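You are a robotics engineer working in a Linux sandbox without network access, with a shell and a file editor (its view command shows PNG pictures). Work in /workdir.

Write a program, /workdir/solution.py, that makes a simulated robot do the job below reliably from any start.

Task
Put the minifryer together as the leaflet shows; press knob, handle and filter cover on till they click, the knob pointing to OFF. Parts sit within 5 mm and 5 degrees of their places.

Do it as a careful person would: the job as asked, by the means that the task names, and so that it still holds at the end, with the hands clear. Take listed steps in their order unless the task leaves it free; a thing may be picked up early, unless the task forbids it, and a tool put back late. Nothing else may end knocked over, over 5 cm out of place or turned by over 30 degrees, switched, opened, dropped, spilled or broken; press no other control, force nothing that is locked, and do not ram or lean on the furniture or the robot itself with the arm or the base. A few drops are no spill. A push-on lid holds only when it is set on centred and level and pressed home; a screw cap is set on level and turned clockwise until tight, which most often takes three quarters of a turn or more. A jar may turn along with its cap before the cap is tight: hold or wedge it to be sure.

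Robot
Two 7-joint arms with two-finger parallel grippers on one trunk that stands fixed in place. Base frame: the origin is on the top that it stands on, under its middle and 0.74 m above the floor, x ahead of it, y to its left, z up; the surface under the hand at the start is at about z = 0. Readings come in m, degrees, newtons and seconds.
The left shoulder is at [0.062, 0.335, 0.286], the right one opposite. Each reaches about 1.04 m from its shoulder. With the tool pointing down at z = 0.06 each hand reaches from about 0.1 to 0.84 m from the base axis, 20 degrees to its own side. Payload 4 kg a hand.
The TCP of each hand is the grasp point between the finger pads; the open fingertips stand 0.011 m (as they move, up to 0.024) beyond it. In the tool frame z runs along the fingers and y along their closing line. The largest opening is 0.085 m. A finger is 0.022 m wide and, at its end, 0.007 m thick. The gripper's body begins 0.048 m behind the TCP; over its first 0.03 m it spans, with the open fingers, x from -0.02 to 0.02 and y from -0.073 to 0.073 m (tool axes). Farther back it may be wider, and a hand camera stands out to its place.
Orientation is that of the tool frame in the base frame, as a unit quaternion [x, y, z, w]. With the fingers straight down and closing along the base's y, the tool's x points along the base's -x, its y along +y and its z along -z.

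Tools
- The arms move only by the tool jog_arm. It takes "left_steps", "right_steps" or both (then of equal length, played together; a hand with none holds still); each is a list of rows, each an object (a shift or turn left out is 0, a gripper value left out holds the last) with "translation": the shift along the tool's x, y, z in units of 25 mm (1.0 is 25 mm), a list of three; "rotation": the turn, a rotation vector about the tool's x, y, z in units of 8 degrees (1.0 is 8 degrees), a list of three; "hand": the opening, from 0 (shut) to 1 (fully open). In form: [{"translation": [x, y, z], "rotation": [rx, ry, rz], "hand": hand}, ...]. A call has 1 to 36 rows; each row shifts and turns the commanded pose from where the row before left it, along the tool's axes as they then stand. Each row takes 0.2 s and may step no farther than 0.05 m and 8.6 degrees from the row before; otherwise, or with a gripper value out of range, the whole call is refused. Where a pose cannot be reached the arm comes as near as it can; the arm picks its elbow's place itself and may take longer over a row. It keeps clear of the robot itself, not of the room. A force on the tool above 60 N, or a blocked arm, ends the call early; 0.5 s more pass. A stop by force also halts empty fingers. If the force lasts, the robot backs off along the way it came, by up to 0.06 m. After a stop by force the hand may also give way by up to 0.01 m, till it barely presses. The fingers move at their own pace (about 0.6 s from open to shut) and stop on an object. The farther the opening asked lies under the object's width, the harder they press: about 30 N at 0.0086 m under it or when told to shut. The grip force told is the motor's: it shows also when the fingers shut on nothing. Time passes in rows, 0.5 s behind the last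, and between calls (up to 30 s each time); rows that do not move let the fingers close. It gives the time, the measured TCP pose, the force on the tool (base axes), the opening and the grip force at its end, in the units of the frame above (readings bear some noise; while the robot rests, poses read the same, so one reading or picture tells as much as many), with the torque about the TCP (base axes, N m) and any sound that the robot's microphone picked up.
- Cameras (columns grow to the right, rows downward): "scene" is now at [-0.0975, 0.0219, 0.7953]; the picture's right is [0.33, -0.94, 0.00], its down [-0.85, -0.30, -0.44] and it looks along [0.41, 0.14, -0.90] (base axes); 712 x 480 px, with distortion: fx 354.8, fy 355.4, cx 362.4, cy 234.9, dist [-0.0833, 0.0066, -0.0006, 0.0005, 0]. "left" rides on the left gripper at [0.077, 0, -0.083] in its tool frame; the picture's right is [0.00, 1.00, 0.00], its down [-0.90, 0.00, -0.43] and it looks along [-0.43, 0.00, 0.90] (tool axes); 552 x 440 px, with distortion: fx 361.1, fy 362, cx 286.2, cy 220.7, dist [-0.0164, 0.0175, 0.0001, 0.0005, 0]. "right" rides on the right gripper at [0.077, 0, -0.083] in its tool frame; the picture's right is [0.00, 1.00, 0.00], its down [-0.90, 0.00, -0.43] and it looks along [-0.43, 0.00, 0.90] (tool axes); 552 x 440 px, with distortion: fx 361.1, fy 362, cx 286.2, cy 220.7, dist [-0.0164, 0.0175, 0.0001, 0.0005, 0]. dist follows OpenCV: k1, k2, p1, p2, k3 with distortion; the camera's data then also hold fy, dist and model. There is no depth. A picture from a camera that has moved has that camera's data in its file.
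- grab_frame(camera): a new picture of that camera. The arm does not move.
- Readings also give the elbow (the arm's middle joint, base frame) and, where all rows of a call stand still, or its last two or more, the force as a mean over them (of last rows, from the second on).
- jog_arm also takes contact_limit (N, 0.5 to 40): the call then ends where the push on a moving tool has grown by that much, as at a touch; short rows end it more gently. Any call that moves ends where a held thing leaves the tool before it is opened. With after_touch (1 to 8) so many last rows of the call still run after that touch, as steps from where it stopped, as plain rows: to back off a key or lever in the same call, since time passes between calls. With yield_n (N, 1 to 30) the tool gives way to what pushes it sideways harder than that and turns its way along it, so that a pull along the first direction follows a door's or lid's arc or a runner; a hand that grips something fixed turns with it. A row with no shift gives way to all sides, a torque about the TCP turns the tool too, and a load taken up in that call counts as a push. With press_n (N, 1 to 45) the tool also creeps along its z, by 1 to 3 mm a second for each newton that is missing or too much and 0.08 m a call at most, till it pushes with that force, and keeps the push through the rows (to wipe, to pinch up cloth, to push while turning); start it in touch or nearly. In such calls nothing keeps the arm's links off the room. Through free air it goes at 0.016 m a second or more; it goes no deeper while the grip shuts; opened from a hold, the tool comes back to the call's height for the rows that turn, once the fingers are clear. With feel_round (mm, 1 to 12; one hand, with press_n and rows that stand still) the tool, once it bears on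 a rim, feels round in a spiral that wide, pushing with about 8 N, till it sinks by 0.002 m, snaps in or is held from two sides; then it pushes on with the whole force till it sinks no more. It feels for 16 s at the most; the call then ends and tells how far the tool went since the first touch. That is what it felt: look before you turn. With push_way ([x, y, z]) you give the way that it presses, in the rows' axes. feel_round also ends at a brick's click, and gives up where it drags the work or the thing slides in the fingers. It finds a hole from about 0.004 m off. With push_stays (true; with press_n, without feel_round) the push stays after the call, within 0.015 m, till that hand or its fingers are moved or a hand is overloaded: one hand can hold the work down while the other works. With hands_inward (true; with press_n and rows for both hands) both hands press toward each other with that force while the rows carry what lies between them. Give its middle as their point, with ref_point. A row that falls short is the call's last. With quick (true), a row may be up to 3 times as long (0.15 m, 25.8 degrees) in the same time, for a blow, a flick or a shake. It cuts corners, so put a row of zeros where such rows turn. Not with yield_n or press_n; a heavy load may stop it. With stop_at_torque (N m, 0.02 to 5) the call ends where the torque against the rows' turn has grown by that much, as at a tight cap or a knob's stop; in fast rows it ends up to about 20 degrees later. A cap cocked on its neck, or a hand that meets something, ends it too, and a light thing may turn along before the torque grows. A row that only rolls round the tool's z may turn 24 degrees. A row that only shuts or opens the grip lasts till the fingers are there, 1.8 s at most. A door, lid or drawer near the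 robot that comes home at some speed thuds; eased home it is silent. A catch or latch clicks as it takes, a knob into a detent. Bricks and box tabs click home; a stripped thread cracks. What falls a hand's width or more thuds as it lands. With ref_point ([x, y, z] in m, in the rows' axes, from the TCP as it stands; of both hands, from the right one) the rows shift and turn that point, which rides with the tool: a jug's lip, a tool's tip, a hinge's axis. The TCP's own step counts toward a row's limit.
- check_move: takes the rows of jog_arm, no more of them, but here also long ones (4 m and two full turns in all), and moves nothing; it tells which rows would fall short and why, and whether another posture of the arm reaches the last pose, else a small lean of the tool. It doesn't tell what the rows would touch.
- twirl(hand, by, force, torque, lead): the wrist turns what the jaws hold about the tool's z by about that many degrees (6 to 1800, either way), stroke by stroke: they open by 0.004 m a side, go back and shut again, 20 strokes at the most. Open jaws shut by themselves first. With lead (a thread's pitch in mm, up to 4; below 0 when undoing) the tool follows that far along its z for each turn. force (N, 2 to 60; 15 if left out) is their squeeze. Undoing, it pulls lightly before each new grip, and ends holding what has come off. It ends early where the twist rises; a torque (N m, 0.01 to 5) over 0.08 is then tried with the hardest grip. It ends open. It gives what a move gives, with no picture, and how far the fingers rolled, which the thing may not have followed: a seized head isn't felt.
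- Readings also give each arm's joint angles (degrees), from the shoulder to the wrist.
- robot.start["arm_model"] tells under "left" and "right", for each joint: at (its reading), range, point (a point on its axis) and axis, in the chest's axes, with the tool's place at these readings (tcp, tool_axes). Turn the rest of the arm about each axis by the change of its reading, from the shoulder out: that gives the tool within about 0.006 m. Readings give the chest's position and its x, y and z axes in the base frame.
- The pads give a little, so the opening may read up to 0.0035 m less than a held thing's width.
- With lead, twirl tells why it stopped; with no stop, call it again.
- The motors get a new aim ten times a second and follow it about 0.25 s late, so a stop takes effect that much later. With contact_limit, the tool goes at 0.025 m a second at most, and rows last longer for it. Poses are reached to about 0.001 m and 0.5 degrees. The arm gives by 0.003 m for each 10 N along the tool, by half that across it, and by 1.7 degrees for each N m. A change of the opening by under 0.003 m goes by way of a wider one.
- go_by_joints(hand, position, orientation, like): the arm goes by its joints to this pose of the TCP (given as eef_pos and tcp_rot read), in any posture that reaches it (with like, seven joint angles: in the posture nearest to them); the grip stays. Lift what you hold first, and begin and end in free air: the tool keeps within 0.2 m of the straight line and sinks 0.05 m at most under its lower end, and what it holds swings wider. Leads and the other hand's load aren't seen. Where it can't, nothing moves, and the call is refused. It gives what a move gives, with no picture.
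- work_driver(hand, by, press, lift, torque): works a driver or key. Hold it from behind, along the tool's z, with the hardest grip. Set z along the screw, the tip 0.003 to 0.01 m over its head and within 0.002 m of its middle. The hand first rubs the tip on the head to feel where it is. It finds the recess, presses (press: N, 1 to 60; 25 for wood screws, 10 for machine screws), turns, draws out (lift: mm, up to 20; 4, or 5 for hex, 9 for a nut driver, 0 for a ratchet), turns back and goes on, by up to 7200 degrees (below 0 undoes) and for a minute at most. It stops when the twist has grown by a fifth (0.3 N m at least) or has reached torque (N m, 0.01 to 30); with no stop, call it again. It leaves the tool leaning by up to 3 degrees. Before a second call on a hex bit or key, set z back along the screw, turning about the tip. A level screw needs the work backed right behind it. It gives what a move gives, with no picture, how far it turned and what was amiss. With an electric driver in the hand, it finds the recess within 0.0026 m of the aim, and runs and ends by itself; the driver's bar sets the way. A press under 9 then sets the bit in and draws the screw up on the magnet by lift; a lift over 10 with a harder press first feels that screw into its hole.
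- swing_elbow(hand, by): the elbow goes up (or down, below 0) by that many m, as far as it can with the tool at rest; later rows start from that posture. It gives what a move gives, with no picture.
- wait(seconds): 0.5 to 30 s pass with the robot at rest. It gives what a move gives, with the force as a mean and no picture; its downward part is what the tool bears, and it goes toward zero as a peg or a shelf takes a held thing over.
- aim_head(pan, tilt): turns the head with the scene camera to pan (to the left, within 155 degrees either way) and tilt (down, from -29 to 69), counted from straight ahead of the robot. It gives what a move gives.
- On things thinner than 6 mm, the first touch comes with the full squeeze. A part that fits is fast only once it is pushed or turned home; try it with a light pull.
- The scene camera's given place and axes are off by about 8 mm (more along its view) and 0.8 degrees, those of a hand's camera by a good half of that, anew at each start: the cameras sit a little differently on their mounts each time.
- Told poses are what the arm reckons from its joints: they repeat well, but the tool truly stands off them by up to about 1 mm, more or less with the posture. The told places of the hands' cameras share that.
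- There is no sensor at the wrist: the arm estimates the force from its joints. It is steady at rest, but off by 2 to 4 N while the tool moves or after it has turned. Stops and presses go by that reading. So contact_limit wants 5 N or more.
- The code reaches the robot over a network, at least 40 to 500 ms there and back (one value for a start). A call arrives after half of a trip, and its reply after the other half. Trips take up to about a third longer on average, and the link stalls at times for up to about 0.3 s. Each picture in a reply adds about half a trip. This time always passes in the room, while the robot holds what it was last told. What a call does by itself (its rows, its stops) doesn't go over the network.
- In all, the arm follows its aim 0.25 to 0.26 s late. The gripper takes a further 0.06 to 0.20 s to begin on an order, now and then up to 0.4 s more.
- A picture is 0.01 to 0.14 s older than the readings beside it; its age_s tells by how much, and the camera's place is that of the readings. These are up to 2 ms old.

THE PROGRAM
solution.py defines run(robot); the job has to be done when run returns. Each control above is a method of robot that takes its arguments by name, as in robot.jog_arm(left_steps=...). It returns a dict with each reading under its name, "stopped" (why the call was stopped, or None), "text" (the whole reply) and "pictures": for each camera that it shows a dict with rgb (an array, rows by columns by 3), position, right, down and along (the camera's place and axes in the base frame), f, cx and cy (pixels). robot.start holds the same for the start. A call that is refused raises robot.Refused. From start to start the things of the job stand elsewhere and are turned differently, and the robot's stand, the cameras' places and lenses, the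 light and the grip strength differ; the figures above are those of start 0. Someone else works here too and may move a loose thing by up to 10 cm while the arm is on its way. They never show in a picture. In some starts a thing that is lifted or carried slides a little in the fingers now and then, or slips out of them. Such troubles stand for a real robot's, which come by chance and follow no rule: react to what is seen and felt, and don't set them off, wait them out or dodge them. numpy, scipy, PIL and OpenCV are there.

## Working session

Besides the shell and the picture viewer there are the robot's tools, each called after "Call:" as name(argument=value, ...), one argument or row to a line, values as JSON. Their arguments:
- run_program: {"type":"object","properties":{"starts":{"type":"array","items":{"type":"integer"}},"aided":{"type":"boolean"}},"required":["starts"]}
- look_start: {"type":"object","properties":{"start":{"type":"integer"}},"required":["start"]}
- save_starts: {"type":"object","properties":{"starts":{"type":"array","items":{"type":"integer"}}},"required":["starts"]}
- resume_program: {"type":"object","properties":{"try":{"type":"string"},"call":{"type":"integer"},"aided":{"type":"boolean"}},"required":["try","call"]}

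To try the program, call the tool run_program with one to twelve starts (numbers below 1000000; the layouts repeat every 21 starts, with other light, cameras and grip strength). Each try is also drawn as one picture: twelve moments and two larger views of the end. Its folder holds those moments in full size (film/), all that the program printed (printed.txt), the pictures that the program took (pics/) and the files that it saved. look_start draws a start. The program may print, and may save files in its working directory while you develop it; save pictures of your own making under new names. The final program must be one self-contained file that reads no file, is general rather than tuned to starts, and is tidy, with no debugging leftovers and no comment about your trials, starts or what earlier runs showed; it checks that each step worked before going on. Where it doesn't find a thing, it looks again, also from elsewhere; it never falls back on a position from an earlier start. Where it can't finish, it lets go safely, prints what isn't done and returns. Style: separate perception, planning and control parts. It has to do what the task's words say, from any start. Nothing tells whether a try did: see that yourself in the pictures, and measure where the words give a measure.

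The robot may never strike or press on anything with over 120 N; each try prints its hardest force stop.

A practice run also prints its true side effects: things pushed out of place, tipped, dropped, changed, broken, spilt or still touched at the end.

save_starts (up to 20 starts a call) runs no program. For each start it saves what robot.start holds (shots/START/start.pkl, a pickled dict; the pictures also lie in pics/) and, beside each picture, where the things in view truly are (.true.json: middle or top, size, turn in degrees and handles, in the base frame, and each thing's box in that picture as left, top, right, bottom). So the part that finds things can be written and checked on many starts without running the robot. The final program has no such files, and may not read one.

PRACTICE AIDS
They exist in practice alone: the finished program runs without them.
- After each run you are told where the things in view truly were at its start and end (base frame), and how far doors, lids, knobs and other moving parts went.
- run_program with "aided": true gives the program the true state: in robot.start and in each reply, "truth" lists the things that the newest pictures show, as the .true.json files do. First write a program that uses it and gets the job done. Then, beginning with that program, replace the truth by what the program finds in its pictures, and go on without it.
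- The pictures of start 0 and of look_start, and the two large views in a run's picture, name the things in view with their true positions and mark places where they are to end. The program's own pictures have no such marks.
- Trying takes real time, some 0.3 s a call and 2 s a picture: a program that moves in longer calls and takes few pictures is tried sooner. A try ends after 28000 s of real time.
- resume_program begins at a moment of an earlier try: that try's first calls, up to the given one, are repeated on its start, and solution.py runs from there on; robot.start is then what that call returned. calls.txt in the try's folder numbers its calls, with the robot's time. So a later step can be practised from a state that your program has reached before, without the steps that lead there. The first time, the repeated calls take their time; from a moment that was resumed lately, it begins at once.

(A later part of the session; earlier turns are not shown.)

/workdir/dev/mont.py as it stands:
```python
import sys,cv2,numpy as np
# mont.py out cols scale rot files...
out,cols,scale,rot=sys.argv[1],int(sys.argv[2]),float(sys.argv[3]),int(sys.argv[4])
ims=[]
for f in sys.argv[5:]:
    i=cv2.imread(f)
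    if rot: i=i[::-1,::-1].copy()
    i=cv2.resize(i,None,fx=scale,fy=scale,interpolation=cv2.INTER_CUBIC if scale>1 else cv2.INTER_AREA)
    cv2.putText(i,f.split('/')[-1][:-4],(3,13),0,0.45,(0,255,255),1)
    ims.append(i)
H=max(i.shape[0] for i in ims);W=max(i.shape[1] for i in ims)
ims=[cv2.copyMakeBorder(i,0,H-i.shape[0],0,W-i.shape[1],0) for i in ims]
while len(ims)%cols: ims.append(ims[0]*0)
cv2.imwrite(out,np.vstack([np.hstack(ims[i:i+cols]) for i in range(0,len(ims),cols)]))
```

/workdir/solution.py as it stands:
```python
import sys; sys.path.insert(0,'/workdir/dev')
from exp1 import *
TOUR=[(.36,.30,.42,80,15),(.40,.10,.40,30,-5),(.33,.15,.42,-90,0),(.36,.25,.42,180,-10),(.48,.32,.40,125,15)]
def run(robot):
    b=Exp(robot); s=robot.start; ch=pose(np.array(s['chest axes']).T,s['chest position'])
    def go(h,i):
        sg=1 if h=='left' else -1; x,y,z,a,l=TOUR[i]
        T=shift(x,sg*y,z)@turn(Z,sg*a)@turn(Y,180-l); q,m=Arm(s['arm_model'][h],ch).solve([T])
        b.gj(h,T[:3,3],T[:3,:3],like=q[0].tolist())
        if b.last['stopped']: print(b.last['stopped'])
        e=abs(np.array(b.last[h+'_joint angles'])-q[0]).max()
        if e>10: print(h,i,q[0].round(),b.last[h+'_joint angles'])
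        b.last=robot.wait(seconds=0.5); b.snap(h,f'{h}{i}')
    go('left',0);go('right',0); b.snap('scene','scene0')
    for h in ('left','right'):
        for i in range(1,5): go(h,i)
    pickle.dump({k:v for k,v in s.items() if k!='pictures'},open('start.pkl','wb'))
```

Call:
run_program(
  starts=[42,43,52,53],
  aided=true,
)

```text
start 42: the program ran to its end; ended at 74 s after 31 calls; force stops 0; side effects: none; picture: runs/014_start42/film.png
truly, at the start (base frame, m): minifryer housing middle [0.4, 0.184, 0.062], turned -90.0 degrees; oil pan middle [0.184, 0.585, 0.058], turned 7.0 degrees; control head middle [0.561, -0.297, 0.084], turned 98.0 degrees; small fry basket middle [0.439, 0.491, 0.06], turned -175.0 degrees; minifryer lid middle [0.435, -0.051, 0.034], turned -90.0 degrees; grease filter middle [0.178, 0.018, 0.01], turned 14.0 degrees; heat knob middle [0.131, -0.146, 0.011], turned 107.0 degrees; basket handle middle [0.22, 0.214, 0.009], turned 25.0 degrees; filter cover middle [0.251, -0.292, 0.013], turned -171.0 degrees; minifryer leaflet middle [0.65, 0.193, 0.133], turned -89.0 degrees; blue prep board middle [0.365, -0.121, 0.004], turned -90.0 degrees
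truly, at the end (base frame, m): minifryer housing middle [0.4, 0.184, 0.062], turned -90.0 degrees; oil pan middle [0.184, 0.585, 0.058], turned 7.0 degrees; control head middle [0.561, -0.297, 0.084], turned 98.0 degrees; small fry basket middle [0.439, 0.491, 0.06], turned -175.0 degrees; minifryer lid middle [0.435, -0.051, 0.034], turned -90.0 degrees; grease filter middle [0.178, 0.018, 0.01], turned 14.0 degrees; heat knob middle [0.131, -0.146, 0.011], turned 107.0 degrees; basket handle middle [0.22, 0.214, 0.009], turned 25.0 degrees; filter cover middle [0.251, -0.292, 0.013], turned -171.0 degrees; minifryer leaflet middle [0.65, 0.193, 0.133], turned -89.0 degrees

start 43: the program ran to its end; ended at 86 s after 31 calls; force stops 0; side effects: none; picture: runs/014_start43/film.png
truly, at the start (base frame, m): minifryer housing middle [0.362, 0.024, 0.062], turned -92.0 degrees; oil pan middle [0.231, 0.364, 0.058], turned 89.0 degrees; control head middle [0.187, -0.482, 0.082], turned -78.0 degrees; small fry basket middle [0.432, 0.309, 0.06], turned -172.0 degrees; minifryer lid middle [0.404, -0.191, 0.034], turned -86.0 degrees; grease filter middle [0.149, -0.207, 0.01], turned 148.0 degrees; heat knob middle [0.481, -0.507, 0.011], turned -12.0 degrees; basket handle middle [0.253, 0.19, 0.017], turned 114.0 degrees; filter cover middle [0.254, -0.223, 0.015], turned 133.0 degrees; minifryer leaflet middle [0.647, 0.028, 0.133], turned -91.0 degrees; blue prep board middle [0.34, -0.266, 0.004], turned -86.0 degrees
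truly, at the end (base frame, m): minifryer housing middle [0.362, 0.024, 0.062], turned -92.0 degrees; oil pan middle [0.231, 0.364, 0.058], turned 89.0 degrees; control head middle [0.187, -0.482, 0.082], turned -78.0 degrees; small fry basket middle [0.432, 0.309, 0.06], turned -172.0 degrees; minifryer lid middle [0.404, -0.191, 0.034], turned -86.0 degrees; grease filter middle [0.149, -0.207, 0.01], turned 148.0 degrees; heat knob middle [0.481, -0.507, 0.011], turned -12.0 degrees; basket handle middle [0.253, 0.19, 0.017], turned 114.0 degrees; filter cover middle [0.254, -0.223, 0.015], turned 133.0 degrees; white prep board middle [0.333, 0.326, 0.004], turned -82.0 degrees; blue prep board middle [0.34, -0.266, 0.004], turned -86.0 degrees

start 52: the program ran to its end; ended at 81 s after 31 calls; force stops 0; side effects: none; picture: runs/014_start52/film.png
truly, at the start (base frame, m): minifryer housing middle [0.385, -0.164, 0.062], turned -97.0 degrees; oil pan middle [0.27, 0.191, 0.058], turned -89.0 degrees; control head middle [0.406, -0.569, 0.085], turned 86.0 degrees; small fry basket middle [0.469, 0.195, 0.06], turned 159.0 degrees; minifryer lid middle [0.435, -0.401, 0.034], turned -90.0 degrees; grease filter middle [0.186, -0.259, 0.005], turned -177.0 degrees; heat knob middle [0.117, -0.667, 0.011], turned 107.0 degrees; basket handle middle [0.384, 0.008, 0.017], turned 33.0 degrees; filter cover middle [0.222, -0.409, 0.015], turned 138.0 degrees; blue prep board middle [0.365, -0.471, 0.004], turned -90.0 degrees; minifryer leaflet middle [0.645, -0.166, 0.133], turned -90.0 degrees; white prep board middle [0.341, 0.137, 0.004], turned -89.0 degrees
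truly, at the end (base frame, m): minifryer housing middle [0.385, -0.164, 0.062], turned -97.0 degrees; oil pan middle [0.27, 0.191, 0.058], turned -89.0 degrees; control head middle [0.406, -0.569, 0.085], turned 86.0 degrees; small fry basket middle [0.469, 0.195, 0.06], turned 159.0 degrees; minifryer lid middle [0.435, -0.401, 0.034], turned -90.0 degrees; grease filter middle [0.186, -0.259, 0.005], turned -177.0 degrees; heat knob middle [0.117, -0.667, 0.011], turned 107.0 degrees; basket handle middle [0.384, 0.008, 0.017], turned 33.0 degrees; filter cover middle [0.222, -0.409, 0.015], turned 138.0 degrees; minifryer leaflet middle [0.645, -0.166, 0.133], turned -90.0 degrees; blue prep board middle [0.365, -0.471, 0.004], turned -90.0 degrees

start 53: the program ran to its end; ended at 83 s after 31 calls; force stops 0; side effects: none; picture: runs/014_start53/film.png
truly, at the start (base frame, m): minifryer housing middle [0.393, -0.155, 0.062], turned -84.0 degrees; oil pan middle [0.192, 0.116, 0.058], turned 132.0 degrees; control head middle [0.461, -0.62, 0.085], turned 2.0 degrees; small fry basket middle [0.451, 0.1, 0.06], turned 180.0 degrees; minifryer lid middle [0.435, -0.401, 0.034], turned -90.0 degrees; grease filter middle [0.037, -0.496, 0.005], turned -26.0 degrees; heat knob middle [0.198, -0.253, 0.011], turned 132.0 degrees; basket handle middle [0.128, -0.131, 0.009], turned -81.0 degrees; filter cover middle [0.191, -0.372, 0.014], turned -175.0 degrees; blue prep board middle [0.365, -0.471, 0.004], turned -90.0 degrees; minifryer leaflet middle [0.645, -0.166, 0.133], turned -90.0 degrees; white prep board middle [0.356, 0.132, 0.004], turned -90.0 degrees
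truly, at the end (base frame, m): minifryer housing middle [0.393, -0.155, 0.062], turned -84.0 degrees; oil pan middle [0.192, 0.116, 0.058], turned 132.0 degrees; control head middle [0.461, -0.62, 0.085], turned 2.0 degrees; small fry basket middle [0.451, 0.1, 0.06], turned 180.0 degrees; minifryer lid middle [0.435, -0.401, 0.034], turned -90.0 degrees; grease filter middle [0.037, -0.496, 0.005], turned -26.0 degrees; heat knob middle [0.198, -0.253, 0.011], turned 132.0 degrees; basket handle middle [0.128, -0.131, 0.009], turned -81.0 degrees; filter cover middle [0.191, -0.372, 0.014], turned -175.0 degrees; minifryer leaflet middle [0.645, -0.166, 0.133], turned -90.0 degrees; blue prep board middle [0.365, -0.471, 0.004], turned -90.0 degrees
```

```bash
cd /workdir && python dev/mont.py /tmp/a.png 5 0.6 1 runs/*_start42/v/[lr]*.png runs/*_start52/v/[lr]*.png
```

```text
(no output)
```

View /tmp/a.png

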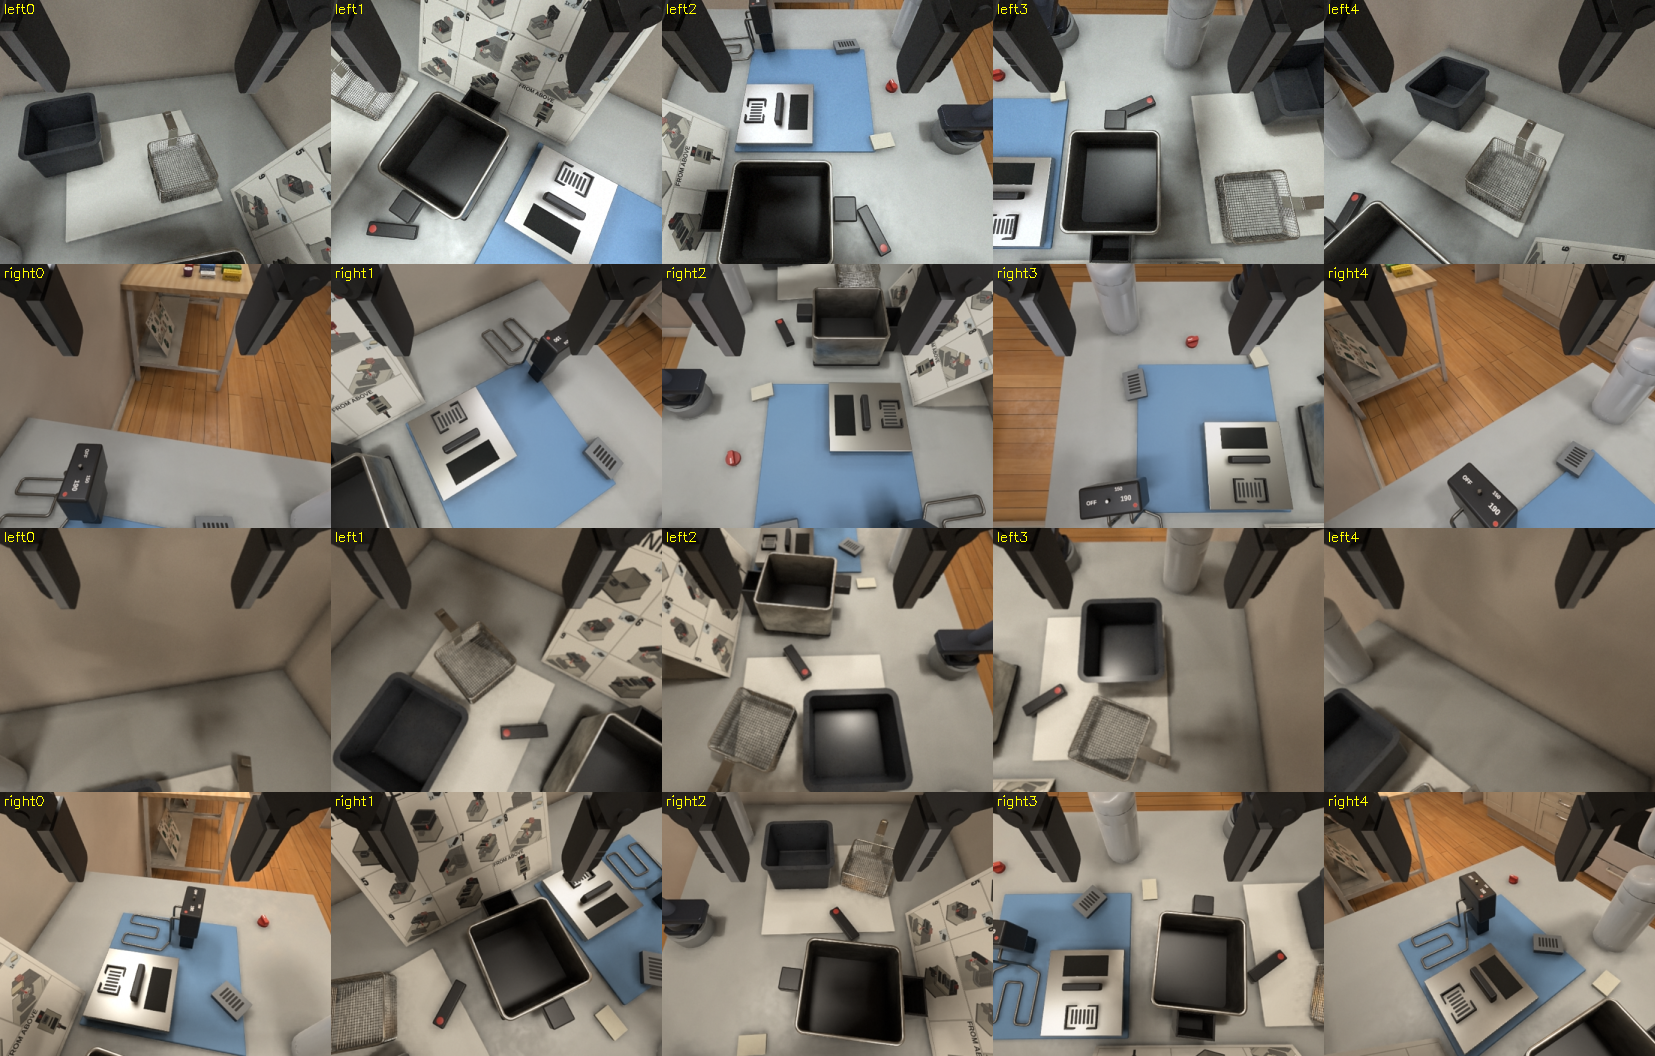

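Call:
run_program(
  starts=[44,45,46,47,48,49,50,51,54,55,56,57],
  aided=true,
)

```text
start 44: the program ran to its end; ended at 79 s after 31 calls; force stops 0; side effects: none; picture: runs/015_start44/film.png
truly, at the start (base frame, m): minifryer housing middle [0.382, 0.205, 0.062], turned -87.0 degrees; oil pan middle [0.206, 0.584, 0.058], turned 67.0 degrees; control head middle [0.52, -0.298, 0.082], turned 9.0 degrees; small fry basket middle [0.435, 0.539, 0.06], turned 8.0 degrees; minifryer lid middle [0.374, -0.042, 0.034], turned 158.0 degrees; grease filter middle [0.115, 0.014, 0.005], turned -90.0 degrees; heat knob middle [0.267, -0.221, 0.019], turned -120.0 degrees; basket handle middle [0.16, 0.262, 0.009], turned -42.0 degrees; filter cover middle [0.187, -0.087, 0.013], turned 32.0 degrees; blue prep board middle [0.365, -0.071, 0.004], turned -90.0 degrees; minifryer leaflet middle [0.65, 0.36, 0.133], turned -90.0 degrees
truly, at the end (base frame, m): minifryer housing middle [0.382, 0.205, 0.062], turned -87.0 degrees; oil pan middle [0.206, 0.584, 0.058], turned 67.0 degrees; control head middle [0.52, -0.298, 0.082], turned 9.0 degrees; small fry basket middle [0.435, 0.539, 0.06], turned 8.0 degrees; minifryer lid middle [0.374, -0.042, 0.034], turned 158.0 degrees; grease filter middle [0.115, 0.014, 0.005], turned -90.0 degrees; heat knob middle [0.267, -0.221, 0.019], turned -120.0 degrees; basket handle middle [0.16, 0.262, 0.009], turned -42.0 degrees; filter cover middle [0.187, -0.087, 0.013], turned 32.0 degrees; minifryer leaflet middle [0.65, 0.36, 0.133], turned -90.0 degrees
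left 0 [21. -1.  0. 89. 15. 95. 80.] [9.9, -0.8, -10.1, 88.4, 14.5, 94.9, 80.6]
right 0 [21. -1.  0. 89. 15. 95. 80.] [10.2, -0.8, -10.3, 88.5, 14.9, 94.9, 80.6]

start 45: the program ran to its end; ended at 88 s after 31 calls; force stops 0; side effects: none; picture: runs/015_start45/film.png
truly, at the start (base frame, m): minifryer housing middle [0.4, 0.234, 0.062], turned -90.0 degrees; oil pan middle [0.184, 0.552, 0.057], turned -146.0 degrees; control head middle [0.438, -0.285, 0.086], turned 143.0 degrees; small fry basket middle [0.46, 0.493, 0.06], turned -180.0 degrees; minifryer lid middle [0.424, -0.052, 0.034], turned -93.0 degrees; grease filter middle [0.241, -0.062, 0.013], turned 107.0 degrees; heat knob middle [0.264, -0.147, 0.019], turned -88.0 degrees; basket handle middle [0.187, 0.384, 0.016], turned 118.0 degrees; filter cover middle [0.179, 0.129, 0.007], turned 142.0 degrees; blue prep board middle [0.35, -0.118, 0.004], turned -93.0 degrees; minifryer leaflet middle [0.649, 0.207, 0.133], turned -90.0 degrees
truly, at the end (base frame, m): minifryer housing middle [0.4, 0.234, 0.062], turned -90.0 degrees; oil pan middle [0.184, 0.552, 0.057], turned -146.0 degrees; control head middle [0.438, -0.285, 0.086], turned 143.0 degrees; small fry basket middle [0.46, 0.493, 0.06], turned -180.0 degrees; minifryer lid middle [0.424, -0.052, 0.034], turned -93.0 degrees; grease filter middle [0.241, -0.062, 0.013], turned 107.0 degrees; heat knob middle [0.264, -0.147, 0.019], turned -88.0 degrees; basket handle middle [0.187, 0.384, 0.016], turned 118.0 degrees; filter cover middle [0.179, 0.129, 0.007], turned 142.0 degrees; minifryer leaflet middle [0.649, 0.207, 0.133], turned -90.0 degrees
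left 0 [21. -1.  0. 89. 15. 95. 80.] [-1.8, -0.4, -21.9, 88.0, 14.4, 94.9, 81.0]

start 46: the program ran to its end; ended at 74 s after 31 calls; force stops 0; side effects: none; picture: runs/015_start46/film.png
truly, at the start (base frame, m): minifryer housing middle [0.195, 0.13, 0.062], turned 86.0 degrees; oil pan middle [0.2, 0.507, 0.058], turned 97.0 degrees; control head middle [0.461, -0.311, 0.085], turned -78.0 degrees; small fry basket middle [0.385, 0.37, 0.06], turned -177.0 degrees; minifryer lid middle [0.435, -0.101, 0.034], turned -90.0 degrees; grease filter middle [0.191, -0.218, 0.011], turned 98.0 degrees; heat knob middle [0.266, -0.245, 0.019], turned 160.0 degrees; basket handle middle [0.394, 0.141, 0.009], turned 178.0 degrees; filter cover middle [0.232, -0.071, 0.015], turned -36.0 degrees; minifryer leaflet middle [0.648, 0.125, 0.133], turned -89.0 degrees; blue prep board middle [0.365, -0.171, 0.004], turned -90.0 degrees
truly, at the end (base frame, m): minifryer housing middle [0.195, 0.13, 0.062], turned 86.0 degrees; oil pan middle [0.2, 0.507, 0.058], turned 97.0 degrees; control head middle [0.461, -0.311, 0.085], turned -78.0 degrees; small fry basket middle [0.385, 0.37, 0.06], turned -177.0 degrees; minifryer lid middle [0.435, -0.101, 0.034], turned -90.0 degrees; grease filter middle [0.191, -0.218, 0.011], turned 98.0 degrees; heat knob middle [0.266, -0.245, 0.019], turned 160.0 degrees; basket handle middle [0.394, 0.141, 0.009], turned 178.0 degrees; filter cover middle [0.232, -0.071, 0.015], turned -36.0 degrees; minifryer leaflet middle [0.648, 0.125, 0.133], turned -89.0 degrees; white prep board middle [0.365, 0.424, 0.004], turned -90.0 degrees; blue prep board middle [0.365, -0.171, 0.004], turned -90.0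 degrees

start 47: the program ran to its end; ended at 76 s after 31 calls; force stops 0; side effects: none; picture: runs/015_start47/film.png
truly, at the start (base frame, m): minifryer housing middle [0.311, 0.213, 0.062], turned -94.0 degrees; oil pan middle [0.203, 0.561, 0.058], turned 78.0 degrees; control head middle [0.498, -0.24, 0.085], turned -32.0 degrees; small fry basket middle [0.453, 0.575, 0.06], turned 50.0 degrees; minifryer lid middle [0.435, -0.001, 0.034], turned -90.0 degrees; grease filter middle [0.215, 0.03, 0.013], turned 34.0 degrees; heat knob middle [0.17, -0.3, 0.011], turned 152.0 degrees; basket handle middle [0.187, 0.419, 0.016], turned 109.0 degrees; filter cover middle [0.163, -0.182, 0.011], turned 161.0 degrees; blue prep board middle [0.365, -0.071, 0.004], turned -90.0 degrees; minifryer leaflet middle [0.645, 0.234, 0.133], turned -90.0 degrees
truly, at the end (base frame, m): minifryer housing middle [0.311, 0.213, 0.062], turned -94.0 degrees; oil pan middle [0.203, 0.561, 0.058], turned 78.0 degrees; control head middle [0.498, -0.24, 0.085], turned -32.0 degrees; small fry basket middle [0.453, 0.575, 0.06], turned 50.0 degrees; minifryer lid middle [0.435, -0.001, 0.034], turned -90.0 degrees; grease filter middle [0.215, 0.03, 0.013], turned 34.0 degrees; heat knob middle [0.17, -0.3, 0.011], turned 152.0 degrees; basket handle middle [0.187, 0.419, 0.016], turned 109.0 degrees; filter cover middle [0.163, -0.182, 0.011], turned 161.0 degrees; minifryer leaflet middle [0.645, 0.234, 0.133], turned -90.0 degrees
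right 0 [21. -1.  0. 89. 15. 95. 80.] [8.4, -0.8, -12.1, 88.5, 14.9, 94.9, 80.5]

start 48: the program ran to its end; ended at 75 s after 31 calls; force stops 0; side effects: none; picture: runs/015_start48/film.png
truly, at the start (base frame, m): minifryer housing middle [0.39, 0.231, 0.062], turned -96.0 degrees; oil pan middle [0.262, 0.681, 0.058], turned 96.0 degrees; control head middle [0.61, -0.216, 0.082], turned 101.0 degrees; small fry basket middle [0.437, 0.49, 0.06], turned 173.0 degrees; minifryer lid middle [0.435, -0.001, 0.034], turned -90.0 degrees; grease filter middle [0.112, 0.043, 0.005], turned -66.0 degrees; heat knob middle [0.31, -0.019, 0.019], turned -25.0 degrees; basket handle middle [0.226, 0.466, 0.017], turned -173.0 degrees; filter cover middle [0.319, -0.189, 0.015], turned 149.0 degrees; minifryer leaflet middle [0.653, 0.218, 0.133], turned -90.0 degrees; blue prep board middle [0.365, -0.071, 0.004], turned -90.0 degrees; white prep board middle [0.347, 0.533, 0.004], turned -97.0 degrees
truly, at the end (base frame, m): minifryer housing middle [0.39, 0.231, 0.062], turned -96.0 degrees; oil pan middle [0.262, 0.681, 0.058], turned 96.0 degrees; control head middle [0.61, -0.216, 0.082], turned 101.0 degrees; small fry basket middle [0.437, 0.49, 0.06], turned 173.0 degrees; minifryer lid middle [0.435, -0.001, 0.034], turned -90.0 degrees; grease filter middle [0.112, 0.043, 0.005], turned -66.0 degrees; heat knob middle [0.31, -0.019, 0.019], turned -25.0 degrees; basket handle middle [0.226, 0.466, 0.017], turned -173.0 degrees; filter cover middle [0.319, -0.189, 0.015], turned 149.0 degrees; minifryer leaflet middle [0.653, 0.218, 0.133], turned -90.0 degrees
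left 0 [21. -1.  0. 89. 15. 95. 80.] [4.5, -0.8, -15.8, 88.4, 14.7, 94.8, 80.5]

start 49: the program ran to its end; ended at 84 s after 31 calls; force stops 0; side effects: none; picture: runs/015_start49/film.png
truly, at the start (base frame, m): minifryer housing middle [0.392, 0.118, 0.062], turned -95.0 degrees; oil pan middle [0.239, 0.54, 0.058], turned 109.0 degrees; control head middle [0.489, -0.317, 0.085], turned 12.0 degrees; small fry basket middle [0.447, 0.386, 0.06], turned -176.0 degrees; minifryer lid middle [0.435, -0.101, 0.034], turned -90.0 degrees; grease filter middle [0.29, -0.041, 0.013], turned 164.0 degrees; heat knob middle [0.355, -0.331, 0.019], turned 97.0 degrees; basket handle middle [0.202, 0.34, 0.017], turned 168.0 degrees; filter cover middle [0.159, 0.043, 0.007], turned 163.0 degrees; blue prep board middle [0.365, -0.171, 0.004], turned -90.0 degrees; minifryer leaflet middle [0.65, 0.145, 0.133], turned -90.0 degrees
truly, at the end (base frame, m): minifryer housing middle [0.392, 0.118, 0.062], turned -95.0 degrees; oil pan middle [0.239, 0.54, 0.058], turned 109.0 degrees; control head middle [0.489, -0.317, 0.085], turned 12.0 degrees; small fry basket middle [0.447, 0.386, 0.06], turned -176.0 degrees; minifryer lid middle [0.435, -0.101, 0.034], turned -90.0 degrees; grease filter middle [0.29, -0.041, 0.013], turned 164.0 degrees; heat knob middle [0.355, -0.331, 0.019], turned 97.0 degrees; basket handle middle [0.202, 0.34, 0.017], turned 168.0 degrees; filter cover middle [0.159, 0.043, 0.007], turned 163.0 degrees; minifryer leaflet middle [0.65, 0.145, 0.133], turned -90.0 degrees; white prep board middle [0.35, 0.41, 0.004], turned -86.0 degrees; blue prep board middle [0.365, -0.171, 0.004], turned -90.0 degrees
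right 0 [21. -1.  0. 89. 15. 95. 80.] [32.0, -1.4, 11.1, 89.1, 15.1, 95.0, 80.0]

start 50: the program ran to its end; ended at 80 s after 31 calls; force stops 0; side effects: none; picture: runs/015_start50/film.png
truly, at the start (base frame, m): minifryer housing middle [0.387, 0.25, 0.062], turned -86.0 degrees; oil pan middle [0.28, 0.578, 0.058], turned -92.0 degrees; control head middle [0.507, -0.207, 0.085], turned 89.0 degrees; small fry basket middle [0.443, 0.487, 0.06], turned 178.0 degrees; minifryer lid middle [0.435, -0.001, 0.034], turned -90.0 degrees; grease filter middle [0.297, 0.088, 0.013], turned -94.0 degrees; heat knob middle [0.389, -0.306, 0.011], turned 58.0 degrees; basket handle middle [0.257, 0.4, 0.017], turned -103.0 degrees; filter cover middle [0.289, -0.15, 0.015], turned -129.0 degrees; blue prep board middle [0.365, -0.071, 0.004], turned -90.0 degrees; minifryer leaflet middle [0.645, 0.234, 0.133], turned -90.0 degrees
truly, at the end (base frame, m): minifryer housing middle [0.387, 0.25, 0.062], turned -86.0 degrees; oil pan middle [0.28, 0.578, 0.058], turned -92.0 degrees; control head middle [0.507, -0.207, 0.085], turned 89.0 degrees; small fry basket middle [0.443, 0.487, 0.06], turned 178.0 degrees; minifryer lid middle [0.435, -0.001, 0.034], turned -90.0 degrees; grease filter middle [0.297, 0.088, 0.013], turned -94.0 degrees; heat knob middle [0.389, -0.306, 0.011], turned 58.0 degrees; basket handle middle [0.257, 0.4, 0.017], turned -103.0 degrees; filter cover middle [0.289, -0.15, 0.015], turned -129.0 degrees; minifryer leaflet middle [0.645, 0.234, 0.133], turned -90.0 degrees
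right 0 [21. -1.  0. 89. 15. 95. 80.] [4.6, -0.8, -15.7, 88.4, 14.7, 94.7, 80.4]

start 51: the program ran to its end; ended at 74 s after 31 calls; force stops 0; side effects: none; picture: runs/015_start51/film.png
truly, at the start (base frame, m): minifryer housing middle [0.385, 0.242, 0.062], turned -87.0 degrees; oil pan middle [0.224, 0.658, 0.058], turned -47.0 degrees; control head middle [0.429, -0.219, 0.085], turned 55.0 degrees; small fry basket middle [0.442, 0.498, 0.06], turned -177.0 degrees; minifryer lid middle [0.403, 0.008, 0.034], turned -88.0 degrees; grease filter middle [0.232, 0.087, 0.013], turned 48.0 degrees; heat knob middle [0.183, -0.173, 0.019], turned -93.0 degrees; basket handle middle [0.209, 0.349, 0.015], turned -2.0 degrees; filter cover middle [0.138, -0.089, 0.011], turned -79.0 degrees; minifryer leaflet middle [0.643, 0.265, 0.133], turned -90.0 degrees; blue prep board middle [0.336, -0.064, 0.004], turned -88.0 degrees
truly, at the end (base frame, m): minifryer housing middle [0.385, 0.242, 0.062], turned -87.0 degrees; oil pan middle [0.224, 0.658, 0.058], turned -47.0 degrees; control head middle [0.429, -0.219, 0.085], turned 55.0 degrees; small fry basket middle [0.442, 0.498, 0.06], turned -177.0 degrees; minifryer lid middle [0.403, 0.008, 0.034], turned -88.0 degrees; grease filter middle [0.232, 0.087, 0.013], turned 48.0 degrees; heat knob middle [0.183, -0.173, 0.019], turned -93.0 degrees; basket handle middle [0.209, 0.349, 0.015], turned -2.0 degrees; filter cover middle [0.138, -0.089, 0.011], turned -79.0 degrees; minifryer leaflet middle [0.643, 0.265, 0.133], turned -90.0 degrees

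start 54: the program ran to its end; ended at 71 s after 31 calls; force stops 0; side effects: none; picture: runs/015_start54/film.png
truly, at the start (base frame, m): minifryer housing middle [0.377, 0.185, 0.062], turned -95.0 degrees; oil pan middle [0.208, 0.595, 0.058], turned 103.0 degrees; control head middle [0.5, -0.348, 0.082], turned -26.0 degrees; small fry basket middle [0.453, 0.473, 0.06], turned -179.0 degrees; minifryer lid middle [0.435, -0.051, 0.034], turned -90.0 degrees; grease filter middle [0.181, -0.059, 0.01], turned -30.0 degrees; heat knob middle [0.266, -0.325, 0.011], turned 107.0 degrees; basket handle middle [0.243, 0.414, 0.017], turned 54.0 degrees; filter cover middle [0.203, -0.172, 0.015], turned 89.0 degrees; blue prep board middle [0.365, -0.121, 0.004], turned -90.0 degrees; minifryer leaflet middle [0.645, 0.184, 0.133], turned -90.0 degrees
truly, at the end (base frame, m): minifryer housing middle [0.377, 0.185, 0.062], turned -95.0 degrees; oil pan middle [0.208, 0.595, 0.058], turned 103.0 degrees; control head middle [0.5, -0.348, 0.082], turned -26.0 degrees; small fry basket middle [0.453, 0.473, 0.06], turned -179.0 degrees; minifryer lid middle [0.435, -0.051, 0.034], turned -90.0 degrees; grease filter middle [0.181, -0.059, 0.01], turned -30.0 degrees; heat knob middle [0.266, -0.325, 0.011], turned 107.0 degrees; basket handle middle [0.243, 0.414, 0.017], turned 54.0 degrees; filter cover middle [0.203, -0.172, 0.015], turned 89.0 degrees; minifryer leaflet middle [0.645, 0.184, 0.133], turned -90.0 degrees

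start 55: the program ran to its end; ended at 71 s after 31 calls; force stops 0; side effects: none; picture: runs/015_start55/film.png
truly, at the start (base frame, m): minifryer housing middle [0.352, 0.245, 0.062], turned -77.0 degrees; oil pan middle [0.178, 0.637, 0.057], turned -53.0 degrees; control head middle [0.562, -0.231, 0.083], turned 92.0 degrees; small fry basket middle [0.46, 0.493, 0.06], turned 180.0 degrees; minifryer lid middle [0.363, 0.022, 0.034], turned 4.0 degrees; grease filter middle [0.106, 0.211, 0.005], turned 104.0 degrees; heat knob middle [0.213, -0.173, 0.019], turned 51.0 degrees; basket handle middle [0.308, 0.403, 0.017], turned 106.0 degrees; filter cover middle [0.173, -0.046, 0.012], turned 19.0 degrees; minifryer leaflet middle [0.645, 0.234, 0.133], turned -90.0 degrees; blue prep board middle [0.365, -0.071, 0.004], turned -90.0 degrees
truly, at the end (base frame, m): minifryer housing middle [0.352, 0.245, 0.062], turned -77.0 degrees; oil pan middle [0.178, 0.637, 0.057], turned -53.0 degrees; control head middle [0.562, -0.231, 0.083], turned 92.0 degrees; small fry basket middle [0.46, 0.493, 0.06], turned 180.0 degrees; minifryer lid middle [0.363, 0.022, 0.034], turned 4.0 degrees; grease filter middle [0.106, 0.211, 0.005], turned 104.0 degrees; heat knob middle [0.213, -0.173, 0.019], turned 51.0 degrees; basket handle middle [0.308, 0.403, 0.017], turned 106.0 degrees; filter cover middle [0.173, -0.046, 0.012], turned 19.0 degrees; minifryer leaflet middle [0.645, 0.234, 0.133], turned -90.0 degrees
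left 0 [21. -1.  0. 89. 15. 95. 80.] [6.5, -0.6, -13.7, 88.4, 14.5, 94.9, 80.6]
right 0 [21. -1.  0. 89. 15. 95. 80.] [7.7, -0.9, -12.4, 88.5, 14.4, 94.8, 80.8]

start 56: the program ran to its end; ended at 75 s after 31 calls; force stops 0; side effects: none; picture: runs/015_start56/film.png
truly, at the start (base frame, m): minifryer housing middle [0.358, 0.221, 0.062], turned -91.0 degrees; oil pan middle [0.256, 0.626, 0.058], turned -110.0 degrees; control head middle [0.495, -0.266, 0.083], turned 72.0 degrees; small fry basket middle [0.441, 0.496, 0.06], turned 177.0 degrees; minifryer lid middle [0.419, -0.01, 0.034], turned -89.0 degrees; grease filter middle [0.162, -0.202, 0.009], turned 104.0 degrees; heat knob middle [0.264, -0.054, 0.019], turned -179.0 degrees; basket handle middle [0.292, 0.405, 0.017], turned -126.0 degrees; filter cover middle [0.146, 0.173, 0.007], turned 26.0 degrees; minifryer leaflet middle [0.65, 0.263, 0.133], turned -91.0 degrees; blue prep board middle [0.351, -0.082, 0.004], turned -89.0 degrees
truly, at the end (base frame, m): minifryer housing middle [0.358, 0.221, 0.062], turned -91.0 degrees; oil pan middle [0.256, 0.626, 0.058], turned -110.0 degrees; control head middle [0.495, -0.266, 0.083], turned 72.0 degrees; small fry basket middle [0.441, 0.496, 0.06], turned 177.0 degrees; minifryer lid middle [0.419, -0.01, 0.034], turned -89.0 degrees; grease filter middle [0.162, -0.202, 0.009], turned 104.0 degrees; heat knob middle [0.264, -0.054, 0.019], turned -179.0 degrees; basket handle middle [0.292, 0.405, 0.017], turned -126.0 degrees; filter cover middle [0.146, 0.173, 0.007], turned 26.0 degrees; minifryer leaflet middle [0.65, 0.263, 0.133], turned -91.0 degrees
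left 0 [21. -1.  0. 89. 15. 95. 80.] [3.0, -0.8, -17.2, 88.4, 14.6, 94.8, 80.9]
right 0 [21. -1.  0. 89. 15. 95. 80.] [8.5, -0.7, -11.9, 88.5, 14.7, 94.9, 80.5]

start 57: the program ran to its end; ended at 81 s after 31 calls; force stops 0; side effects: none; picture: runs/015_start57/film.png
truly, at the start (base frame, m): minifryer housing middle [0.319, 0.224, 0.062], turned 75.0 degrees; oil pan middle [0.274, 0.579, 0.058], turned -93.0 degrees; control head middle [0.348, -0.263, 0.085], turned 3.0 degrees; small fry basket middle [0.434, 0.483, 0.06], turned 177.0 degrees; minifryer lid middle [0.519, -0.097, 0.031], turned -90.0 degrees; grease filter middle [0.482, 0.053, 0.013], turned 130.0 degrees; heat knob middle [0.131, -0.254, 0.011], turned 26.0 degrees; basket handle middle [0.259, 0.415, 0.017], turned -110.0 degrees; filter cover middle [0.242, -0.095, 0.015], turned 145.0 degrees; minifryer leaflet middle [0.645, 0.234, 0.133], turned -90.0 degrees; blue prep board middle [0.365, -0.071, 0.004], turned -90.0 degrees
truly, at the end (base frame, m): minifryer housing middle [0.319, 0.224, 0.062], turned 75.0 degrees; oil pan middle [0.274, 0.579, 0.058], turned -93.0 degrees; control head middle [0.348, -0.263, 0.085], turned 3.0 degrees; small fry basket middle [0.434, 0.483, 0.06], turned 177.0 degrees; minifryer lid middle [0.519, -0.097, 0.031], turned -90.0 degrees; grease filter middle [0.482, 0.053, 0.013], turned 130.0 degrees; heat knob middle [0.131, -0.254, 0.011], turned 26.0 degrees; basket handle middle [0.259, 0.415, 0.017], turned -110.0 degrees; filter cover middle [0.242, -0.095, 0.015], turned 145.0 degrees; minifryer leaflet middle [0.645, 0.234, 0.133], turned -90.0 degrees
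right 0 [21. -1.  0. 89. 15. 95. 80.] [7.7, -0.6, -12.7, 88.4, 14.6, 95.0, 80.6]
```

Call:
run_program(
  starts=[58,59,60,61,62],
  aided=true,
)

```text
start 58: the program ran to its end; ended at 74 s after 31 calls; force stops 0; side effects: none; picture: runs/016_start58/film.png
truly, at the start (base frame, m): minifryer housing middle [0.383, 0.24, 0.062], turned -85.0 degrees; oil pan middle [0.189, 0.62, 0.058], turned -69.0 degrees; control head middle [0.534, -0.312, 0.082], turned -5.0 degrees; small fry basket middle [0.429, 0.508, 0.06], turned 178.0 degrees; minifryer lid middle [0.277, -0.01, 0.034], turned -177.0 degrees; grease filter middle [0.246, -0.139, 0.013], turned -2.0 degrees; heat knob middle [0.416, -0.18, 0.019], turned 44.0 degrees; basket handle middle [0.133, 0.187, 0.009], turned 145.0 degrees; filter cover middle [0.298, -0.329, 0.007], turned 158.0 degrees; minifryer leaflet middle [0.648, 0.229, 0.133], turned -91.0 degrees; blue prep board middle [0.365, -0.071, 0.004], turned -90.0 degrees
truly, at the end (base frame, m): minifryer housing middle [0.383, 0.24, 0.062], turned -85.0 degrees; oil pan middle [0.189, 0.62, 0.058], turned -69.0 degrees; control head middle [0.534, -0.312, 0.082], turned -5.0 degrees; small fry basket middle [0.429, 0.508, 0.06], turned 178.0 degrees; minifryer lid middle [0.277, -0.01, 0.034], turned -177.0 degrees; grease filter middle [0.246, -0.139, 0.013], turned -2.0 degrees; heat knob middle [0.416, -0.18, 0.019], turned 44.0 degrees; basket handle middle [0.133, 0.187, 0.009], turned 145.0 degrees; filter cover middle [0.298, -0.329, 0.007], turned 158.0 degrees; minifryer leaflet middle [0.648, 0.229, 0.133], turned -91.0 degrees
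right 0 [21. -1.  0. 89. 15. 95. 80.] [8.4, -1.0, -11.7, 88.6, 14.4, 94.7, 81.0]

start 59: the program ran to its end; ended at 79 s after 31 calls; force stops 0; side effects: none; picture: runs/016_start59/film.png
truly, at the start (base frame, m): minifryer housing middle [0.35, 0.234, 0.062], turned -90.0 degrees; oil pan middle [0.222, 0.558, 0.058], turned 167.0 degrees; control head middle [0.385, -0.258, 0.084], turned -75.0 degrees; small fry basket middle [0.407, 0.49, 0.06], turned 180.0 degrees; minifryer lid middle [0.376, -0.004, 0.034], turned -89.0 degrees; grease filter middle [0.147, 0.16, 0.005], turned -122.0 degrees; heat knob middle [0.138, 0.029, 0.019], turned 118.0 degrees; basket handle middle [0.253, 0.389, 0.017], turned 168.0 degrees; filter cover middle [0.218, 0.02, 0.015], turned -19.0 degrees; blue prep board middle [0.308, -0.076, 0.004], turned -89.0 degrees; minifryer leaflet middle [0.597, 0.226, 0.133], turned -90.0 degrees
truly, at the end (base frame, m): minifryer housing middle [0.35, 0.234, 0.062], turned -90.0 degrees; oil pan middle [0.222, 0.558, 0.058], turned 167.0 degrees; control head middle [0.385, -0.258, 0.084], turned -75.0 degrees; small fry basket middle [0.407, 0.49, 0.06], turned 180.0 degrees; minifryer lid middle [0.376, -0.004, 0.034], turned -89.0 degrees; grease filter middle [0.147, 0.16, 0.005], turned -122.0 degrees; heat knob middle [0.138, 0.029, 0.019], turned 118.0 degrees; basket handle middle [0.253, 0.389, 0.017], turned 168.0 degrees; filter cover middle [0.218, 0.02, 0.015], turned -19.0 degrees; minifryer leaflet middle [0.597, 0.226, 0.133], turned -90.0 degrees
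left 0 [21. -1.  0. 89. 15. 95. 80.] [4.8, -0.7, -15.6, 88.4, 14.7, 94.8, 80.3]

start 60: the program ran to its end; ended at 77 s after 31 calls; force stops 0; side effects: none; picture: runs/016_start60/film.png
truly, at the start (base frame, m): minifryer housing middle [0.4, 0.207, 0.062], turned -91.0 degrees; oil pan middle [0.194, 0.624, 0.058], turned -172.0 degrees; control head middle [0.548, -0.221, 0.085], turned 95.0 degrees; small fry basket middle [0.438, 0.499, 0.06], turned -176.0 degrees; minifryer lid middle [0.421, -0.015, 0.034], turned -88.0 degrees; grease filter middle [0.32, -0.223, 0.013], turned -133.0 degrees; heat knob middle [0.21, 0.161, 0.011], turned -83.0 degrees; basket handle middle [0.155, 0.234, 0.009], turned 120.0 degrees; filter cover middle [0.184, -0.213, 0.014], turned -112.0 degrees; blue prep board middle [0.354, -0.087, 0.004], turned -88.0 degrees; minifryer leaflet middle [0.645, 0.234, 0.133], turned -90.0 degrees; white prep board middle [0.341, 0.523, 0.004], turned -86.0 degrees
truly, at the end (base frame, m): minifryer housing middle [0.4, 0.207, 0.062], turned -91.0 degrees; oil pan middle [0.194, 0.624, 0.058], turned -172.0 degrees; control head middle [0.548, -0.221, 0.085], turned 95.0 degrees; small fry basket middle [0.438, 0.499, 0.06], turned -176.0 degrees; minifryer lid middle [0.421, -0.015, 0.034], turned -88.0 degrees; grease filter middle [0.32, -0.223, 0.013], turned -133.0 degrees; heat knob middle [0.21, 0.161, 0.011], turned -83.0 degrees; basket handle middle [0.155, 0.234, 0.009], turned 120.0 degrees; filter cover middle [0.184, -0.213, 0.014], turned -112.0 degrees; minifryer leaflet middle [0.645, 0.234, 0.133], turned -90.0 degrees
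right 0 [21. -1.  0. 89. 15. 95. 80.] [10.0, -0.7, -10.4, 88.4, 14.7, 95.0, 80.5]

start 61: the program ran to its end; ended at 74 s after 31 calls; force stops 0; side effects: none; picture: runs/016_start61/film.png
truly, at the start (base frame, m): minifryer housing middle [0.381, 0.236, 0.062], turned -88.0 degrees; oil pan middle [0.226, 0.493, 0.058], turned -34.0 degrees; control head middle [0.389, -0.324, 0.077], turned 50.0 degrees; small fry basket middle [0.421, 0.488, 0.06], turned 168.0 degrees; minifryer lid middle [0.336, -0.066, 0.034], turned -85.0 degrees; grease filter middle [0.166, 0.095, 0.009], turned -158.0 degrees; heat knob middle [0.281, 0.066, 0.019], turned -101.0 degrees; basket handle middle [0.164, 0.263, 0.009], turned -172.0 degrees; filter cover middle [0.167, -0.033, 0.011], turned -1.0 degrees; minifryer leaflet middle [0.645, 0.234, 0.133], turned -90.0 degrees; blue prep board middle [0.365, -0.071, 0.004], turned -90.0 degrees
truly, at the end (base frame, m): minifryer housing middle [0.381, 0.236, 0.062], turned -88.0 degrees; oil pan middle [0.226, 0.493, 0.058], turned -34.0 degrees; control head middle [0.389, -0.324, 0.077], turned 50.0 degrees; small fry basket middle [0.421, 0.488, 0.06], turned 168.0 degrees; minifryer lid middle [0.336, -0.066, 0.034], turned -85.0 degrees; grease filter middle [0.166, 0.095, 0.009], turned -158.0 degrees; heat knob middle [0.281, 0.066, 0.019], turned -101.0 degrees; basket handle middle [0.164, 0.263, 0.009], turned -172.0 degrees; filter cover middle [0.167, -0.033, 0.011], turned -1.0 degrees; minifryer leaflet middle [0.645, 0.234, 0.133], turned -90.0 degrees
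left 0 [21. -1.  0. 89. 15. 95. 80.] [7.7, -0.7, -12.3, 88.3, 14.3, 94.9, 80.9]
right 0 [21. -1.  0. 89. 15. 95. 80.] [10.6, -0.7, -9.5, 88.4, 14.5, 94.9, 80.7]

start 62: the program ran to its end; ended at 75 s after 31 calls; force stops 0; side effects: none; picture: runs/016_start62/film.png
truly, at the start (base frame, m): minifryer housing middle [0.246, 0.142, 0.062], turned -92.0 degrees; oil pan middle [0.276, 0.484, 0.058], turned -88.0 degrees; control head middle [0.518, -0.373, 0.082], turned 2.0 degrees; small fry basket middle [0.444, 0.403, 0.06], turned -178.0 degrees; minifryer lid middle [0.435, -0.101, 0.034], turned -90.0 degrees; grease filter middle [0.175, -0.221, 0.01], turned 153.0 degrees; heat knob middle [0.273, -0.038, 0.019], turned -126.0 degrees; basket handle middle [0.269, 0.341, 0.017], turned -39.0 degrees; filter cover middle [0.314, -0.408, 0.007], turned -101.0 degrees; minifryer leaflet middle [0.647, 0.12, 0.133], turned -89.0 degrees; blue prep board middle [0.365, -0.171, 0.004], turned -90.0 degrees
truly, at the end (base frame, m): minifryer housing middle [0.246, 0.142, 0.062], turned -92.0 degrees; oil pan middle [0.276, 0.484, 0.058], turned -88.0 degrees; control head middle [0.518, -0.373, 0.082], turned 2.0 degrees; small fry basket middle [0.444, 0.403, 0.06], turned -178.0 degrees; minifryer lid middle [0.435, -0.101, 0.034], turned -90.0 degrees; grease filter middle [0.175, -0.221, 0.01], turned 153.0 degrees; heat knob middle [0.273, -0.038, 0.019], turned -126.0 degrees; basket handle middle [0.269, 0.341, 0.017], turned -39.0 degrees; filter cover middle [0.314, -0.408, 0.007], turned -101.0 degrees; minifryer leaflet middle [0.647, 0.12, 0.133], turned -89.0 degrees; white prep board middle [0.348, 0.432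, 0.004], turned -88.0 degrees; blue prep board middle [0.365, -0.171, 0.004], turned -90.0 degrees
```

```bash
cd /workdir && cp solution.py dev/survey_collect.py
```

```text
(no output)
```

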